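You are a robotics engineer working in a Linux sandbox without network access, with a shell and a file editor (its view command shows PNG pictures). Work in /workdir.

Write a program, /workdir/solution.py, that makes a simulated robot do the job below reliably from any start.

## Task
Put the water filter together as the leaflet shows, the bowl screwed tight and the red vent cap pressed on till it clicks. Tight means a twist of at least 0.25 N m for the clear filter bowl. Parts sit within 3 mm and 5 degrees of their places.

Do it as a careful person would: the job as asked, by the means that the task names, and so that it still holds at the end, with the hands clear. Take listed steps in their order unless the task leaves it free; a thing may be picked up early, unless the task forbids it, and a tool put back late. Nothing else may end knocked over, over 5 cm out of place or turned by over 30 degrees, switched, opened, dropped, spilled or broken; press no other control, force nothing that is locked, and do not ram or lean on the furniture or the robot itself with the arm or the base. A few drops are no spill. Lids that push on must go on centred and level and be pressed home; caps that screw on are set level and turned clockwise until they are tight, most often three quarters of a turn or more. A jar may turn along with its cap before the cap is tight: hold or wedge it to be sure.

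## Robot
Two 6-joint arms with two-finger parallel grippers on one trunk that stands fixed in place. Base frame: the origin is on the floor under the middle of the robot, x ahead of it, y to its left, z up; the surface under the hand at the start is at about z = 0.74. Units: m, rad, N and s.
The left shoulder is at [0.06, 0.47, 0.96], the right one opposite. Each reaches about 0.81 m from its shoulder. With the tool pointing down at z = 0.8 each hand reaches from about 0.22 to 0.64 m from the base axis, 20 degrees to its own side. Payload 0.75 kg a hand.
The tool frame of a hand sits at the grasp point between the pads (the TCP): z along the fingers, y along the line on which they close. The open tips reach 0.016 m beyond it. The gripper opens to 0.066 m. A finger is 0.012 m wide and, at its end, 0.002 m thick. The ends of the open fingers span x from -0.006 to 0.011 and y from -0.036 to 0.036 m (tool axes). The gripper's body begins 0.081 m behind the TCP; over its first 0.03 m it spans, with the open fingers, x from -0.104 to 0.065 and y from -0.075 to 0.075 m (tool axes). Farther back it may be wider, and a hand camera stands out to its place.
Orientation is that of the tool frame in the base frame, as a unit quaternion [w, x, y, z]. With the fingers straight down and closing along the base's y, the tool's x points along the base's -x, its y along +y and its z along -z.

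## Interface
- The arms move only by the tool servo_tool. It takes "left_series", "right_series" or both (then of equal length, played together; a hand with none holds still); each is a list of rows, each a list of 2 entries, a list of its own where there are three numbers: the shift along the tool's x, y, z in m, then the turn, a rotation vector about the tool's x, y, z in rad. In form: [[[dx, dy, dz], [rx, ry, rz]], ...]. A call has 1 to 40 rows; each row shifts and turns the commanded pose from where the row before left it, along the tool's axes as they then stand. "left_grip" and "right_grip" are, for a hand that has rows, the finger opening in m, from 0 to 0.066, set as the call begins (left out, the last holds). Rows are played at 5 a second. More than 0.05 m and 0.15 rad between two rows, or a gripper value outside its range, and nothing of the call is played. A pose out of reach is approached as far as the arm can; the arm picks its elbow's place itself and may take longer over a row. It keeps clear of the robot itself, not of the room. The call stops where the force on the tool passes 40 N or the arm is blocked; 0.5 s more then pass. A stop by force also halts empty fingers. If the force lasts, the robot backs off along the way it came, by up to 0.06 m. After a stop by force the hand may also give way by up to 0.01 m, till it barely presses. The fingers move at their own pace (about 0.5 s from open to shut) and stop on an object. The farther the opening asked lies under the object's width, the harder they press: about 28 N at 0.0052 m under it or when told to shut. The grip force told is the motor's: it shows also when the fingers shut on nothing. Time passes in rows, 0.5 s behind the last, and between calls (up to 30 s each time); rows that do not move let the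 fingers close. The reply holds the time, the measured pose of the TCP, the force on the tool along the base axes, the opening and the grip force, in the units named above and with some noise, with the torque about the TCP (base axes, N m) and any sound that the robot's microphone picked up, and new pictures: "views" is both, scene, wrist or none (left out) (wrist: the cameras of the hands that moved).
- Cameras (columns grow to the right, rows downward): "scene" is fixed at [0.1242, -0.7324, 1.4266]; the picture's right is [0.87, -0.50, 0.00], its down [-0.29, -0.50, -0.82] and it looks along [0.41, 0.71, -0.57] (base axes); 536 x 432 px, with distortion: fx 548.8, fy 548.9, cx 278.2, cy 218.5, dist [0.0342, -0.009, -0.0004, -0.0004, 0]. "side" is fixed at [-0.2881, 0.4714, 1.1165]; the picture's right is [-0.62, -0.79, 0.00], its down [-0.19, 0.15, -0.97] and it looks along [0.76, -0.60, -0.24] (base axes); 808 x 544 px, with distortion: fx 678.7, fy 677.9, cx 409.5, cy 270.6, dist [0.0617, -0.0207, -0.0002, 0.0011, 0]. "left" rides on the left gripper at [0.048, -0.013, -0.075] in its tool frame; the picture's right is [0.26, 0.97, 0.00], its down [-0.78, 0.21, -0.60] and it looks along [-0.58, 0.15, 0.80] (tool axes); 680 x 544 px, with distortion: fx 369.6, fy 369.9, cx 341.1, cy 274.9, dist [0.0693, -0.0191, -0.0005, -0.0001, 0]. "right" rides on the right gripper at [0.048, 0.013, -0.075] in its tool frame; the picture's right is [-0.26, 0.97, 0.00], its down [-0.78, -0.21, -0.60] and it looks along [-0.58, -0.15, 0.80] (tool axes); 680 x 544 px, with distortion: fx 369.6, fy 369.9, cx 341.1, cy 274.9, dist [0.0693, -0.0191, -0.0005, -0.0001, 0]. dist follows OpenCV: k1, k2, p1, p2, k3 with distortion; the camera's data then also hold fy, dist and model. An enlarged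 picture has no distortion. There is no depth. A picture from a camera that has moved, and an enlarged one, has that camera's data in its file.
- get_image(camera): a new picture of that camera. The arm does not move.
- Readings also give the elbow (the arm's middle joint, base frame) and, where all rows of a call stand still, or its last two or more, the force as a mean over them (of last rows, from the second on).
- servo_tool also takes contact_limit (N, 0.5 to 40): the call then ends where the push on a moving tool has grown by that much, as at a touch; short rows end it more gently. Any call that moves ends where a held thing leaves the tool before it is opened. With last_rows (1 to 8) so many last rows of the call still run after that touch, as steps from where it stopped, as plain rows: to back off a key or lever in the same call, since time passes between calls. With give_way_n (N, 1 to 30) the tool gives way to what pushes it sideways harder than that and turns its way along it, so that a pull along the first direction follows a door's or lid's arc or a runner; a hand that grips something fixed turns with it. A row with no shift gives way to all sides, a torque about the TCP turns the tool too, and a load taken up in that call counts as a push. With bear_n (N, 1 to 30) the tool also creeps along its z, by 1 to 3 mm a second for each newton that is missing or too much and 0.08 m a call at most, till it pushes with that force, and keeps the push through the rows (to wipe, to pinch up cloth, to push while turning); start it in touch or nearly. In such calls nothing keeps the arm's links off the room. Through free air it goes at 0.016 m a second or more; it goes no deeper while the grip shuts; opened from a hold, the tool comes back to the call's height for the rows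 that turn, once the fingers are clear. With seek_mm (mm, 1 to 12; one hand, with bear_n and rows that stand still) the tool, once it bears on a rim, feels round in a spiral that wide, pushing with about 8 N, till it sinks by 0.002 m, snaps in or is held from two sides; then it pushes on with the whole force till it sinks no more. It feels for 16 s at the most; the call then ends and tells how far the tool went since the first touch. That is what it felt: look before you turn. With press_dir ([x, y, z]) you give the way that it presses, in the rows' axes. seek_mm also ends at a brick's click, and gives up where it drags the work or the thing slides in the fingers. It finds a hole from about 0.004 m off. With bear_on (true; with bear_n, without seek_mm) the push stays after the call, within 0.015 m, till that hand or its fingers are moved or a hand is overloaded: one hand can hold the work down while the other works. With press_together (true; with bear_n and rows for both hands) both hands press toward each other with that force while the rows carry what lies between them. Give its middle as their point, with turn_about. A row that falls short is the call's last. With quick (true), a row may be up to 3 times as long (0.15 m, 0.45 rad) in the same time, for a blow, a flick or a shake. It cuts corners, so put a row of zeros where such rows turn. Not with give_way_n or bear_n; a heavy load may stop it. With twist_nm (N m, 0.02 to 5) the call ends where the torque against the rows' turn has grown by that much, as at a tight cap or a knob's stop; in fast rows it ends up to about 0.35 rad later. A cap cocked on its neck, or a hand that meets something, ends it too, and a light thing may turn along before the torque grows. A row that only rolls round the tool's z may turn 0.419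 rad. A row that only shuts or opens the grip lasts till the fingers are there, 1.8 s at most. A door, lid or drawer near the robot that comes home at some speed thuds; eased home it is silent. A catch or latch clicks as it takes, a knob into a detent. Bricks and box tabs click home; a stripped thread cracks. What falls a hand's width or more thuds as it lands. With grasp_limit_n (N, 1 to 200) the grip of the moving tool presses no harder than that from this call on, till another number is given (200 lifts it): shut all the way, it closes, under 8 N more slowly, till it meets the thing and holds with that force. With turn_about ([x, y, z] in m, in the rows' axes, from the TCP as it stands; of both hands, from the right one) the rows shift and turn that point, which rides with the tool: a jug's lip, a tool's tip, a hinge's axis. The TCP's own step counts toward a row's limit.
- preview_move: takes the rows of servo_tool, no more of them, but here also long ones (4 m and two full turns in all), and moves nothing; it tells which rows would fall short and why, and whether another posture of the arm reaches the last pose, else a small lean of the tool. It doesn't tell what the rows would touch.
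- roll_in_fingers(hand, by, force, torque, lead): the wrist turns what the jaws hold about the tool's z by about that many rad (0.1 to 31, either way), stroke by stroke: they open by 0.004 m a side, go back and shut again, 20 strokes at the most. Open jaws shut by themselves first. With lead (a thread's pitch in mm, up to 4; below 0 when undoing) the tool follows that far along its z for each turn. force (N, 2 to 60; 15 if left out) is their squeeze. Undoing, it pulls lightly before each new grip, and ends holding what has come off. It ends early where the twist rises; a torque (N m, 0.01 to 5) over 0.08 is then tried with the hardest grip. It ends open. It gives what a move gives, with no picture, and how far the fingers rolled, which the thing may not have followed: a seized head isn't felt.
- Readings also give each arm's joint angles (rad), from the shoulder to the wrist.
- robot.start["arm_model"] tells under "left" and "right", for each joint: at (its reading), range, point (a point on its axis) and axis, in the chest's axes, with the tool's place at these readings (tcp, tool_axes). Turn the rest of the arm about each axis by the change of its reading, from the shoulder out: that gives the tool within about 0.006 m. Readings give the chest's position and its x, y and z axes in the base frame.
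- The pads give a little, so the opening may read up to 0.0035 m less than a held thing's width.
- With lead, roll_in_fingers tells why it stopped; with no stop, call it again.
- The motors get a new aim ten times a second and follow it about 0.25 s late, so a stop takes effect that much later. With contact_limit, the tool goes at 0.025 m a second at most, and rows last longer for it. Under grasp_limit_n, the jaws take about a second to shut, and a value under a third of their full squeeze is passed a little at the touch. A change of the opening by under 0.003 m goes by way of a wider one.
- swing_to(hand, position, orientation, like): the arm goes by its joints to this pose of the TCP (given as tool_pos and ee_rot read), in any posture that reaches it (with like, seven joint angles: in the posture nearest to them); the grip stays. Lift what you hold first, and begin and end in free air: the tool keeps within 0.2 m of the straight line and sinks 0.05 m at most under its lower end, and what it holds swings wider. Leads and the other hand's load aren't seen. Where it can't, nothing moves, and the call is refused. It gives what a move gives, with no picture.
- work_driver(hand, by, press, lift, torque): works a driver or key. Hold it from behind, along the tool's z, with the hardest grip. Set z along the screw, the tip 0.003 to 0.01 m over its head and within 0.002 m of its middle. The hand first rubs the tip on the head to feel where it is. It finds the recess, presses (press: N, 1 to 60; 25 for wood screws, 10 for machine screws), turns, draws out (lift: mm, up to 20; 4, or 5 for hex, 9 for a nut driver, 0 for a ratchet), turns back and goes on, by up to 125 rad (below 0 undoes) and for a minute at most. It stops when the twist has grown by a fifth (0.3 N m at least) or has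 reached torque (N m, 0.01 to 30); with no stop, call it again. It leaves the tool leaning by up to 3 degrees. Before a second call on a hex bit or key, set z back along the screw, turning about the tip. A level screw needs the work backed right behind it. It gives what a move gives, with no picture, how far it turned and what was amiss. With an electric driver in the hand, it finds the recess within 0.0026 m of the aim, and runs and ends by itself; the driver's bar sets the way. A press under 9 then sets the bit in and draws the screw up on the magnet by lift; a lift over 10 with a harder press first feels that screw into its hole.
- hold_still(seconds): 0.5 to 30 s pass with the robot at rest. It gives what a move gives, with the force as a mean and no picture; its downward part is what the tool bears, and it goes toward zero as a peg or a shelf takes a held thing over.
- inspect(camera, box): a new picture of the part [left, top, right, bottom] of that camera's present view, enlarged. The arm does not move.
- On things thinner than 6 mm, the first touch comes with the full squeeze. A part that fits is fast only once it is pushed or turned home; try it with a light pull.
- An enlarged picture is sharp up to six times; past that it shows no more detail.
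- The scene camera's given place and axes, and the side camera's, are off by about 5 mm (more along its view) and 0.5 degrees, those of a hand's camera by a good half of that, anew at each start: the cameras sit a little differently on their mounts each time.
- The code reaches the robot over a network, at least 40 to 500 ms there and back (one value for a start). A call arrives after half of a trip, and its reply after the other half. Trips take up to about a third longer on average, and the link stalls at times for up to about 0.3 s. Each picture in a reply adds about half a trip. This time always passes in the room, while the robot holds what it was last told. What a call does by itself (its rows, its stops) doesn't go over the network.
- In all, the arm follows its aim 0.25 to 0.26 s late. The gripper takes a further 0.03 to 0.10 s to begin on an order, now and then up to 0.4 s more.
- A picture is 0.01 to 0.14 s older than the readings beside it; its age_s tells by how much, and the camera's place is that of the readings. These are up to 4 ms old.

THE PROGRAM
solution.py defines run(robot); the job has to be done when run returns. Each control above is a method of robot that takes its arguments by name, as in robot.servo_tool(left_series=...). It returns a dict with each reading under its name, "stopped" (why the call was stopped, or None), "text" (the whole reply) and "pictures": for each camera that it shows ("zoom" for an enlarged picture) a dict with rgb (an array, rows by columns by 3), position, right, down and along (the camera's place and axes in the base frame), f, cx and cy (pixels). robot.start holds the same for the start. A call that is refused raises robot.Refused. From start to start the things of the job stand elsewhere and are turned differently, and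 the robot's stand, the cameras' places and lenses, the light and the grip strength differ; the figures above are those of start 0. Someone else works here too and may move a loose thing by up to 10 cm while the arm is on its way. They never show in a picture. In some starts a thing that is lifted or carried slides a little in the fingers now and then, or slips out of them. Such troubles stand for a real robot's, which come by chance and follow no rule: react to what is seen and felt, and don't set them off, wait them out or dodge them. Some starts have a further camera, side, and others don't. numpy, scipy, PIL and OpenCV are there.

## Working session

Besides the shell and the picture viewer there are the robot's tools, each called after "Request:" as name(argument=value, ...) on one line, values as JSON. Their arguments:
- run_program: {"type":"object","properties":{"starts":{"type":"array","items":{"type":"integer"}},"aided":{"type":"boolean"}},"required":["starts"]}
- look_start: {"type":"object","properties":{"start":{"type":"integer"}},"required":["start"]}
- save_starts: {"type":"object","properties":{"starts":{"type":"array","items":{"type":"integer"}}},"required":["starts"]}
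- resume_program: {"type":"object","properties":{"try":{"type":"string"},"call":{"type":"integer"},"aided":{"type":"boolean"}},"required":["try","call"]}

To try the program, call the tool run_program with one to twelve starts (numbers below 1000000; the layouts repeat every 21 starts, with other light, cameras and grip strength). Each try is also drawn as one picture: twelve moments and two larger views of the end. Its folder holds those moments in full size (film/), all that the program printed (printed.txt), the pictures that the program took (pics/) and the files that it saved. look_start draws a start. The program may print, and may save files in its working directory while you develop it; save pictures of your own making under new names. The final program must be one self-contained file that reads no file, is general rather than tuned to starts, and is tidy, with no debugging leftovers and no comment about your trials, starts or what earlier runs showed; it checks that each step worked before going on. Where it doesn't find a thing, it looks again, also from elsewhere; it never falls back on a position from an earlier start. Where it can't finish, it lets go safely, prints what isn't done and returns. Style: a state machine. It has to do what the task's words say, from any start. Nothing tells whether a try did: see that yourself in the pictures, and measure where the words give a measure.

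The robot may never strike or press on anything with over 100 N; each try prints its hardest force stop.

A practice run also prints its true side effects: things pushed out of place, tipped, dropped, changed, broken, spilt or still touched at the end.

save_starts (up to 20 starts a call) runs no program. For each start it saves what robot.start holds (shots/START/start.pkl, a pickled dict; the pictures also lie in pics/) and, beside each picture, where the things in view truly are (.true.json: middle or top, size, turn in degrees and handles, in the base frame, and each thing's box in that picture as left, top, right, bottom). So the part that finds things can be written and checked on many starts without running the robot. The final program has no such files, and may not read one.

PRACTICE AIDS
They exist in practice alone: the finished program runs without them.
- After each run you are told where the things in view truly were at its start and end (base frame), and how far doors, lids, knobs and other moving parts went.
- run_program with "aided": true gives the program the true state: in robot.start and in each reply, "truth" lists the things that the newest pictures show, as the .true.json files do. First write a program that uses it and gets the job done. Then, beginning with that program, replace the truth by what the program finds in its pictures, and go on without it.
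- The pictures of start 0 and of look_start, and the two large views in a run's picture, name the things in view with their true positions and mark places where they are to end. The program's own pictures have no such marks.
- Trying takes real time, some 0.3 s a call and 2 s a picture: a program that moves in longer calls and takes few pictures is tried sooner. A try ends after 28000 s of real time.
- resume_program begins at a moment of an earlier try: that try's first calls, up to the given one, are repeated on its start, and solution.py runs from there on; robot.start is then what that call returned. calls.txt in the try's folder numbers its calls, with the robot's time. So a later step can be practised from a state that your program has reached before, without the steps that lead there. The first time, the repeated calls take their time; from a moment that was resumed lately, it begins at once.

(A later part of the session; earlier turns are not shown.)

```bash
cd /workdir && wc -l src/*.py && cat src/1_base.py
```

```text
   239 src/1_base.py
   279 src/2_vision.py
   393 src/3_scene.py
   190 src/4_arm.py
   335 src/5_room.py
   163 src/6_cell.py
   543 src/7_job.py
   205 src/debug.py
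   225 src/v0.py
  2572 total
"""Assemble the water filter: seal ring, yellow and green cartridge, bowl, vent cap.

Outlines of the parts are fitted to the pictures. Every fit refines one joint estimate of where
the parts are and of how far the arms and cameras lie from their readings. A state machine picks
each part with a leaning hand, aligns it over the filter head, fits it and checks the result.
"""
import copy
from contextlib import suppress
from dataclasses import dataclass, replace
from functools import lru_cache
from itertools import combinations, product

import cv2
import numpy as np
from scipy.ndimage import maximum_filter1d
from scipy.spatial import ConvexHull
from scipy.spatial.transform import Rotation

MM = 0.001
DEG = np.pi / 180
UP = np.array([0.0, 0.0, 1.0])
TABLE_Z = 0.74
WIDE_OPEN = 0.066
HANDS = ("left", "right")


def other_hand(hand):
    return "right" if hand == "left" else "left"


# ---------------------------------------------------------------- geometry

def norm(vector):
    return float(np.linalg.norm(vector))


def unit(vector):
    return np.asarray(vector, float) / max(norm(vector), 1e-12)


def wrap(angle):
    return (angle + np.pi) % (2 * np.pi) - np.pi


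def ramp(value, low, high):
    return np.clip((value - low) / (high - low), 0.0, 1.0)


def heading(azimuth):
    return np.array([np.cos(azimuth), np.sin(azimuth), 0.0])


def azimuth_of(vector):
    return np.arctan2(vector[1], vector[0])


def about_y(angle):
    c, s = np.cos(angle), np.sin(angle)
    return np.array([[c, 0, s], [0, 1, 0], [-s, 0, c]])


def about_z(angle):
    c, s = np.cos(angle), np.sin(angle)
    return np.array([[c, -s, 0], [s, c, 0], [0, 0, 1]])


def turn(vector):
    return cv2.Rodrigues(np.asarray(vector, float))[0]


def turn_vector(matrix):
    return Rotation.from_matrix(matrix).as_rotvec()


def turn_between(first, second):
    """The shortest rotation that takes one unit vector to another."""
    axis = np.cross(first, second)
    return turn(unit(axis) * np.arctan2(norm(axis), first @ second))


def pose(rotation=None, position=(0.0, 0.0, 0.0)):
    result = np.eye(4)
    if rotation is not None:
        result[:3, :3] = rotation
    result[:3, 3] = position
    return result


def nudge(vector):
    """The pose given by a rotation vector followed by a shift."""
    return pose(turn(vector[:3]), vector[3:6])


def about(point, rotation):
    return pose(rotation, point - rotation @ point)


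def shifted(frame, shift):
    return pose(frame[:3, :3], frame[:3, 3] + shift)


def inverse(frame):
    return pose(frame[:3, :3].T, -frame[:3, :3].T @ frame[:3, 3])


def apply(frame, points):
    return points @ frame[:3, :3].T + frame[:3, 3]


def tilt_of(frame):
    return float(np.arccos(np.clip(frame[2, 2], -1.0, 1.0)))


def lathe(profile, count=60):
    """Points of a round body, from (radius, height) pairs in mm."""
    angle = np.linspace(0, 2 * np.pi, count, endpoint=False)
    return MM * np.concatenate([np.column_stack([r * np.cos(angle), r * np.sin(angle), np.full(count, z)])
                                for r, z in profile])


def block(size, middle, radius=0.0):
    """Points of a box with rounded edges, from sizes in mm."""
    ball = np.zeros((1, 3))
    if radius:
        ball = radius * lathe([(np.cos(e), np.sin(e)) for e in np.linspace(-1.5, 1.5, 7)], 12)
    signs = np.array([[x, y, z] for x in (-1, 1) for y in (-1, 1) for z in (-1, 1)])
    corners = MM * (signs * (np.array(size) / 2 - radius) + middle)
    return (corners[:, None] + ball).reshape(-1, 3)


# ---------------------------------------------------------------- shapes

class Piece:
    """A convex piece of a thing. Its colour lies inside its outline, or outside if it is a hole."""

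    def __init__(self, points, colour=None, hole=False, solid=True):
        self.points, self.colour, self.hole = points, colour, hole
        self.planes = None
        if solid and not hole:
            self.planes = np.unique(ConvexHull(points).equations.round(7), axis=0)

    def hides(self, eye, points):
        """Whether the piece lies between the eye and each point, all in its own frame."""
        start = self.planes[:, :3] @ eye + self.planes[:, 3] + 0.4 * MM
        rate = (points - eye) @ self.planes[:, :3].T
        crossing = -start / np.where(np.abs(rate) < 1e-12, 1e-12, rate)
        enters = np.where(rate < 0, crossing, 0.0).max(1)
        leaves = np.where(rate >= 0, crossing, 1.0).min(1)
        return enters < np.minimum(leaves, 1.0)


@dataclass
class Shape:
    """A thing that stands on its origin, with z up its axis."""
    title: str
    colour: str
    radius: float
    height: float
    pieces: list


def cartridge(title, colour, height):
    profile = [(20.75, 0), (22, 1.25), (22, height - 1.25), (20.75, height)]
    return Shape(title, colour, 22 * MM, height * MM, [Piece(lathe(profile), colour)])


def finger(side, opening, whole):
    """The tip of a finger in the tool frame, or all of it."""
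    sections = [(16.5, -1.6, 8.4, 0.0, 1.7), (-12.0, -11.3, 14.8, 2.5, 11.8)]
    if whole:
        sections += [(-47.0, -26.0, 26.0, 2.5, 27.0), (-70.0, -24.0, 24.0, 2.5, 29.0)]
    return MM * np.array([[x, side * (opening / MM / 2 + y), z] for z, x0, x1, y0, y1 in sections
                          for x in (x0, x1) for y in (y0, y1)])


BLOCK_TOP = 29.4 * MM
NECK_TOP = 52.6 * MM
TUBE_TOP = 136.7 * MM
BOWL_TOP = 146.9 * MM
PIPE_FOOT = 86 * MM
LEAFLET_WIDTH, LEAFLET_LEAN = 0.42, 0.152

SHAPES = {
    "head": Shape("filter head", "blue", 62 * MM, TUBE_TOP, [
        Piece(block((74.4, 99.3, 29.4), (0, 0, 14.7), 3.6), "blue"),
        Piece(lathe([(24.8, 29.4), (25.25, 40), (25.25, 50.4), (23.5, 52.6)]), "blue"),
        Piece(lathe([(5.03, 52.6), (5.03, 135.1), (3.4, 136.7)], 36), "white"),
        Piece(block((122, 24, 4), (0, 0, 2))),
        Piece(block((14, 186, 16), (0, 0, 13)))]),
    "ring": Shape("black seal ring", "black", 29.5 * MM, 8 * MM, [
        Piece(lathe([(29.2, 0), (29.46, 0.3), (29.46, 7.6), (29.2, 7.9)]), "black", solid=False),
        Piece(lathe([(25.76, 0.4)]), "black", hole=True),
        Piece(lathe([(25.76, 7.5)]), "black", hole=True)]),
    "yellow": cartridge("yellow softener cartridge", "yellow", 48),
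    "green": cartridge("green carbon cartridge", "green", 32),
    "bowl": Shape("clear filter bowl", "blue", 29.3 * MM, 118.5 * MM, [
        Piece(lathe([(29.7, 0), (30.05, 1), (30.05, 14), (29.7, 15.1)]), "blue"),
        Piece(lathe([(29.2, 15.1)]), "blue", hole=True),
        Piece(lathe([(29.2, 15.1), (29.2, 105.8), (26.6, 108.4)]), "glass"),
        Piece(lathe([(4.2, 108.4), (4.2, 117.8), (3.5, 118.5)], 36), "steel")]),
    "cap": Shape("red vent cap", "red", 9.2 * MM, 17 * MM, [
        Piece(lathe([(8.7, 0), (9.2, 2.5), (9.2, 12.5), (8.7, 14.5), (7.4, 16.9)], 48), "red")]),
    "leaflet": Shape("leaflet", "white", 0.21, 0.265, [
        Piece(MM * np.array([[x, y, z] for y in (-210, 210) for x, z in ((0, 0), (4, 0), (152, 265), (156, 265))]))]),
}
PARTS = ("ring", "yellow", "green", "bowl", "cap")

# On the head, the bowl's blue collar cannot be told from the blue neck: only glass and stud count there.
BOWL_ON_HEAD = [Piece(lathe([(30, 0), (30, 25)]))] + SHAPES["bowl"].pieces[2:]


@lru_cache(maxsize=None)
def skin(name):
    """Points all over the surface of a thing."""
    def wall(radius, low, high):
        return lathe([(radius, z) for z in np.linspace(low, high, 2 + int((high - low) / 9))], 8 + int(radius / 1.6))

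    def grid(x, y, z):
        return MM * np.stack(np.meshgrid(x, y, z), -1).reshape(-1, 3)

    shape = SHAPES[name]
    if name == "leaflet":
        points = grid([0], np.linspace(-210, 210, 22), np.linspace(0, 265, 14))
        return points + points[:, 2:] * [LEAFLET_LEAN / shape.height, 0, 0]
    if name == "head":
        return np.vstack([grid(np.linspace(-37, 37, 13), np.linspace(-50, 50, 17), [14, 29]), wall(25, 38, 53),
                          wall(16, 53, 53), wall(5, 53, 137), grid([-60, -50, 50, 60], [-11, 0, 11], [5]),
                          grid([-6, 0, 6], [-91, -82, -73, -64, -55, 55, 64, 73, 82, 91], [12, 23])])
    if name == "bowl":
        return np.vstack([wall(29.6, 0, 108), wall(16, 108, 108), wall(4, 112, 118)])
    return wall(shape.radius / MM, 0, shape.height / MM)


def resting(name, place, azimuth=0.0, tip=0.0):
    """The pose of a part that rests on a level with its middle over a place, tipped toward an azimuth."""
    shape = SHAPES[name]
    rotation = about_z(azimuth) @ about_y(tip)
    rise = shape.radius * abs(np.sin(tip)) + shape.height / 2 * abs(np.cos(tip))
    return pose(rotation, place + rise * UP - shape.height / 2 * rotation[:, 2])
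```

```bash
cd /workdir && cat src/5_room.py
```

```text
# ---------------------------------------------------------------- room to move

def span(x, y, z):
    """The corners of a box, from its ranges in mm."""
    return MM * np.array([[a, b, c] for a in x for b in y for c in z], float)


@lru_cache(maxsize=None)
def hand_pieces(hand, opening_mm):
    """The hand in its tool frame: two fingers, then rails, camera, bracket and body."""
    camera = -13 if hand == "left" else 13
    boxes = [((-26, 26), (-75, 75), (-104, -77)), ((36, 66), (camera - 16, camera + 16), (-100, -72)),
             ((-106, -58), (-24, 24), (-150, -96)), ((-58, -30), (-14, 14), (-145, -112)),
             ((-34, 34), (-34, 34), (-228, -80))]
    return [Piece(finger(side, opening_mm * MM, True), "black") for side in (-1, 1)] + [Piece(span(*box)) for box in boxes]


PLATFORM_EDGE = np.array([[x, y, 0.83] for x in (0.14, 0.19) for y in np.arange(-0.34, 0.35, 0.03)])


def round_a_pipe(scene):
    """Whether the ring lies round one of the pipes that run from the head down into the table."""
    x, y, _ = apply(inverse(scene.pose_of("head")), scene.pose_of("ring")[:3, 3])
    return np.hypot(x, abs(y) - PIPE_FOOT) < 25 * MM


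def gap_to(pieces, frame, points):
    """A lower bound on the distance from convex pieces at a pose to a set of points."""
    local = apply(inverse(frame), points[np.linalg.norm(points - frame[:3, 3], axis=1) < 0.28])
    if not len(local):
        return 0.05
    return min(float((local @ piece.planes[:, :3].T + piece.planes[:, 3]).max(1).min()) for piece in pieces)


def lowest(pieces, frame):
    return min(float(apply(frame, piece.points)[:, 2].min()) for piece in pieces)


def gap_to_line(first, last, points):
    share = np.clip((points - first) @ (last - first) / norm(last - first) ** 2, 0, 1)
    return float(np.linalg.norm(points - first - share[:, None] * (last - first), axis=1).min())


class Room:
    """What one hand has to keep clear of, with what it may be carrying."""

    def __init__(self, scene, hand, opening, ignore=(), other_arm=True, floor=0.0):
        self.arm = scene.arms[hand]
        self.mishaps = [mishap[1:] for mishap in scene.mishaps if mishap[0] == hand]
        self.pieces = list(hand_pieces(hand, round(opening / MM)))
        clouds = [PLATFORM_EDGE]
        for name in set(scene.anchors) - set(ignore):
            if scene.parent(name) == hand:
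                self.pieces.append(Piece(apply(scene.local(name), skin(name))))
            else:
                clouds.append(apply(scene.pose_of(name), skin(name)))
        self.points = np.vstack(clouds)
        self.above_floor = self.points[self.points[:, 2] > floor]
        self.other = next(arm for arm in scene.arms.values() if arm is not self.arm) if other_arm else None

    def clearance(self, tool):
        """How far the hand and forearm stay from things. Fingers and load may come down to the floor."""
        joints = self.arm.chain(self.arm.solve(tool))[1]
        body = self.pieces[2:7]
        gaps = [gap_to(self.pieces[:2] + self.pieces[7:], tool, self.above_floor),
                gap_to(body, tool, self.points), lowest(body, tool) - TABLE_Z,
                gap_to_line(joints[2], joints[3], self.points) - 0.04]
        if self.other:
            other_tool, other_joints, _ = self.other.chain(self.other.joints)
            line = np.vstack([np.linspace(other_joints[2], other_joints[3], 8), np.linspace(other_joints[3], other_tool[:3, 3], 6)])
            gaps += [gap_to_line(joints[2], joints[3], line) - 0.11, gap_to_line(joints[3], tool[:3, 3], line) - 0.15]
        return min(gaps)


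# ---------------------------------------------------------------- choosing a hold

@dataclass
class Hold:
    """How a part is taken: the point of the jaws that lies on its axis and how high up that is (mm),
    the leans to choose from (degrees), and the opening before and during the hold."""
    pad: tuple
    height: float
    leans: tuple
    opening: float
    width: float


ANY_LEAN = (30, 35, 25, 40, 45, 50, 20, 15)
HOLDS = {
    "ring": Hold((6.5, 27.6, 15.5), 0, (45, 50, 40), 0.018, 0.003),
    "yellow": Hold((3.0, 0, 4.0), 28, ANY_LEAN, WIDE_OPEN, 0.042),
    "green": Hold((3.0, 0, 4.0), 19, ANY_LEAN, WIDE_OPEN, 0.042),
    "bowl": Hold((3.0, 0, 4.0), 48, (35, 40, 45, 30, 50, 25), WIDE_OPEN, 0.0575),
    "cap": Hold((4.0, 0, 11.0), 11, ANY_LEAN, 0.04, 0.017),
}

# Heights of a part's foot over the head's base: at home, and where it passes the top of the assembly.
SEATS = {"ring": BLOCK_TOP, "yellow": NECK_TOP, "green": NECK_TOP + 48 * MM, "bowl": 38.5 * MM, "cap": BOWL_TOP}
ENTRIES = {"ring": TUBE_TOP, "yellow": TUBE_TOP, "green": TUBE_TOP, "bowl": TUBE_TOP, "cap": 157 * MM}
THREAD_START, THREAD_PITCH = 47.5 * MM, 3 * MM
THREAD_LENGTH = 2 * np.pi * (THREAD_START - SEATS["bowl"]) / THREAD_PITCH
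TIP_CLEARANCE = 3.0 * MM
FINGERTIP = MM * np.array([8.0, 0.0, 16.5])
PRESS_OPENINGS = {"ring": 0.053, "yellow": 0.028, "green": 0.028, "cap": 0.005}


def holding(name, foot, azimuth, lean, side):
    """The tool's pose when it holds a part that stands upright with its foot at a point."""
    hold = HOLDS[name]
    rotation = leaning(azimuth, lean)
    pad = rotation @ (MM * np.array(hold.pad) * [1, side, 1])
    below = pad[2] - (finger(1, 0, False) @ rotation[2]).min()
    return pose(rotation, foot + max(hold.height * MM, below + TIP_CLEARANCE) * UP - pad)


def pressing(name, foot, azimuth, lean):
    """The tool's pose with the fingertips on top of a part, on either side of its axis."""
    rotation = leaning(azimuth, lean)
    return pose(rotation, foot + SHAPES[name].height * UP - rotation @ FINGERTIP)


def turning(foot, azimuth, lean):
    """The tool's pose with the bowl deep between the fingers, for turning it."""
    rotation = leaning(azimuth, lean)
    return pose(rotation, foot + 64 * MM * UP - rotation @ (MM * np.array([3.0, 0.0, -4.0])))


def sides_of(name):
    """The ring is taken by its wall, so that it stays round, and may then lie to either side."""
    return (1, -1) if HOLDS[name].pad[1] else (1,)


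def backed(tool, distance, steep=False):
    """The tool drawn back along its fingers or, if steep, straight up."""
    return shifted(tool, distance * (UP if steep else -tool[:3, 2]))


def standing_off(name, tool, steep):
    """The pose from which a hand looks at a part before it comes down on it."""
    rise = TABLE_Z + SHAPES[name].height + 0.03 - tool[2, 3]
    return backed(tool, max(rise, 0.045) if steep else max(rise / -tool[2, 2], 0.06), steep)


def strain(arm, tool):
    """How awkward a pose is for an arm; infinite if it is out of reach."""
    joints = arm.solve(tool)
    stretch = arm.stretch(tool)
    if stretch > 0.985 or arm.margin(joints) < 0.08:
        return np.inf
    return 4 * ramp(stretch, 0.93, 0.985) ** 2 + 3 * ramp(-abs(joints[4]), -0.3, -0.1) + 0.2 * abs(joints[3])


def crowding(clearance):
    return np.inf if clearance < 0.5 * MM else 6 * ramp(-clearance, -0.016, -0.0005) ** 2


def best_azimuth(room, poses_at, place, shunned=np.zeros(3)):
    """The cost and azimuth of the easiest way to go through some poses.

    Ways that have failed before cost more, and so do those along a shunned direction.
    """
    reach = place - room.arm.shoulder
    best = np.inf, None
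    for offset in sorted(np.arange(-105, 106, 7.5) * DEG, key=abs):
        azimuth = np.arctan2(reach[1], reach[0]) + offset
        poses = poses_at(azimuth)
        cost = 0.6 * abs(offset) + abs(heading(azimuth) @ shunned) + max(strain(room.arm, tool) for tool in poses)
        cost += sum(0.3 + (abs(wrap(way - azimuth)) < 12 * DEG) for where, way in room.mishaps if norm(where - place) < 0.02)
        if cost < best[0]:
            cost += crowding(min(room.clearance(tool) for tool in poses))
            best = min(best, (cost, azimuth), key=lambda option: option[0])
    return best


@dataclass
class Plan:
    """One carry of a part: to the head, or to a spot on the table."""
    cost: float
    name: str
    hand: str
    lean: float
    side: int
    pick_azimuth: float
    steep: bool
    place_azimuth: float
    spot: np.ndarray = None


NO_PLAN = Plan(np.inf, None, None, 0.0, 0, 0.0, False, 0.0)


def table_option(room, name, foot, lean, side):
    """The cost and azimuth of the easiest way to a part on the table, and whether that way is steep."""
    def option(steep):
        def poses_at(azimuth):
            tool = holding(name, foot, azimuth, lean, side)
            return [tool, backed(tool, 0.015, steep), backed(tool, 0.035, steep), standing_off(name, tool, steep), backed(tool, 0.03, True)]

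        cost, azimuth = best_azimuth(room, poses_at, foot)
        return cost + steep, azimuth, steep

    along = option(False)
    return along if along[0] < 2.5 or lean > 41 * DEG else min(along, option(True), key=lambda way: way[0])


def head_option(room, name, head, lean, side):
    def poses_at(azimuth):
        seated = holding(name, head + max(SEATS[name], NECK_TOP * (name == "ring")) * UP, azimuth, lean, side)
        return [seated, backed(seated, 0.04), holding(name, head + (ENTRIES[name] + 0.012) * UP, azimuth, lean, side)]

    return best_azimuth(room, poses_at, head)


def plan_direct(scene, name, foot):
    """The easiest way for one hand to take a part from a place on the table to the head."""
    plans = []
    head = scene.pose_of("head")[:3, 3]
    for hand in HANDS:
        room = Room(scene, hand, HOLDS[name].opening, [name], other_arm=False)
        floor = head[2] + (TUBE_TOP if name == "ring" else max(SEATS[name], NECK_TOP)) + 3 * MM
        over_head = Room(scene, hand, HOLDS[name].opening, [name], other_arm=False, floor=floor)
        for (rank, lean), side in product(enumerate(np.array(HOLDS[name].leans) * DEG), sides_of(name)):
            place_cost, place_azimuth = head_option(over_head, name, head, lean, side)
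            if place_cost < np.inf:
                pick_cost, *pick = table_option(room, name, foot, lean, side)
                plans.append(Plan(0.2 * rank + pick_cost + 1.5 * place_cost, name, hand, lean, side, *pick, place_azimuth))
    return min([NO_PLAN] + plans, key=lambda plan: plan.cost)


def free_spots(scene, name):
    """A few open places on the table that both hands reach, the most open first."""
    places = table_grid(0.02, (0.32, 0.47, -0.2, 0.21))
    others = np.vstack([apply(scene.pose_of(other), skin(other))[::3] for other in scene.anchors if other != name])
    openness = np.linalg.norm(places[:, None, :2] - others[:, :2], axis=2).min(1) - SHAPES[name].radius
    score = np.minimum(openness, 0.07) - 0.1 * np.linalg.norm(places[:, :2] - [0.39, 0.0], axis=1)
    spots = []
    while len(spots) < 4 and openness[score.argmax()] > 0.025 and score.max() > -1:
        spots.append(places[score.argmax()])
        score[np.linalg.norm(places - spots[-1], axis=1) < 0.07] = -1
    return spots


def table_holds(scene, name):
    """Every way to take a part off the table: the room, lean and side, with the table option for these."""
    foot = scene.pose_of(name)[:3, 3]
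    holds = []
    for hand in HANDS:
        room = Room(scene, hand, HOLDS[name].opening, [name], other_arm=False)
        for lean, side in product(np.arange(65 if name == "bowl" else 50, 19, -5) * DEG, sides_of(name)):
            holds.append((room, lean, side, *table_option(room, name, foot, lean, side)))
    return sorted(holds, key=lambda hold: hold[3])


def plan_relay(scene, name):
    """The easiest way to take a part to a free spot on the table, from which it can go on to the head."""
    best = NO_PLAN
    holds = table_holds(scene, name)
    for spot in free_spots(scene, name):
        onward = plan_direct(scene, name, spot).cost
        for room, lean, side, pick_cost, *pick in holds:
            if onward + pick_cost < best.cost:
                place_cost, place_azimuth, _ = table_option(room, name, spot, lean, side)
                plan = Plan(onward + pick_cost + place_cost, name, room.arm.hand, lean, side, *pick, place_azimuth, spot)
                best = min(best, plan, key=lambda option: option.cost)
    return best


def plan_carry(scene, name):
    """Plan to take a part to the head or, where that is awkward, first to a better spot."""
    direct = plan_direct(scene, name, scene.pose_of(name)[:3, 3])
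    relay = plan_relay(scene, name) if direct.cost > 5 else NO_PLAN
    return relay if relay.cost + 3 < direct.cost else direct


def plan_next(scene, to_do):
    """Plan the next part's carry. First move a later part that it would shut in, or that is in its way."""
    name = to_do[0]
    later = [other for other in to_do[1:] if other in scene.anchors]

    def near(first, second):
        return norm((scene.pose_of(first) - scene.pose_of(second))[:2, 3]) < 0.18

    afterward = scene.copy()
    afterward.put(name, pose(None, SEATS[name] * UP), ON_HEAD, "head")
    for other in later:
        if near(other, "head") and table_holds(afterward, other)[0][3] > table_holds(scene, other)[0][3] + 2.5:
            relay = plan_relay(scene, other)
            if relay.cost < np.inf:
                return relay
    plan = plan_carry(scene, name)
    for other in later:
        if plan.cost > 7 and (near(other, name) or near(other, "head")):
            without = scene.copy()
            without.forget(other)
            if plan_carry(without, name).cost < plan.cost - 3:
                relay = plan_relay(scene, other)
                if relay.cost < plan.cost + 2:
                    return relay
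    return plan


def plan_press(scene, name):
    """The easiest way to press down a part that is on the head, with a finger on its high side if it is askew."""
    head = scene.pose_of("head")[:3, 3]
    axis = scene.pose_of(name)[:3, 2]
    floor = head[2] + max(SEATS[name] + SHAPES[name].height, NECK_TOP) + 3 * MM
    plans = []
    for hand in HANDS:
        room = Room(scene, hand, PRESS_OPENINGS[name], [name], other_arm=False, floor=floor)
        for rank, lean in enumerate(np.array(ANY_LEAN) * DEG):
            feet = head + SEATS[name] * UP, scene.pose_of(name)[:3, 3] + 0.02 * UP
            cost, azimuth = best_azimuth(room, lambda azimuth: [pressing(name, foot, azimuth, lean) for foot in feet], head, 25 * axis)
            plans.append(Plan(cost + 0.2 * rank, name, hand, lean, 1, azimuth, True, azimuth))
    return min([NO_PLAN] + plans, key=lambda plan: plan.cost)


def plan_strokes(scene, lean_cost, longest):
    """The easiest long stroke round the bowl on its neck. The more upright the hand, the more twist its grip passes on."""
    foot = scene.pose_of("bowl")[:3, 3]
    best = NO_PLAN
    for hand in HANDS:
        room = Room(scene, hand, WIDE_OPEN, PARTS[:4], other_arm=False)
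        reach = foot - room.arm.shoulder
        azimuths = np.arctan2(reach[1], reach[0]) + np.arange(40, -41, -5) * DEG
        for lean in np.arange(15, 56, 2.5) * DEG:
            tools = [turning(foot, azimuth, lean) for azimuth in azimuths]
            costs = np.array([strain(room.arm, tool) + crowding(room.clearance(tool)) for tool in tools])
            for first, last in combinations(range(len(tools)), 2):
                angle = azimuths[first] - azimuths[last]
                cost = (1 + 0.6 * costs[first:last + 1].max() + lean_cost * lean) / min(angle, longest)
                plan = Plan(cost, "bowl", hand, lean, 1, azimuths[first], False, azimuths[last])
                best = min(best, plan, key=lambda option: option.cost)
    return best
```

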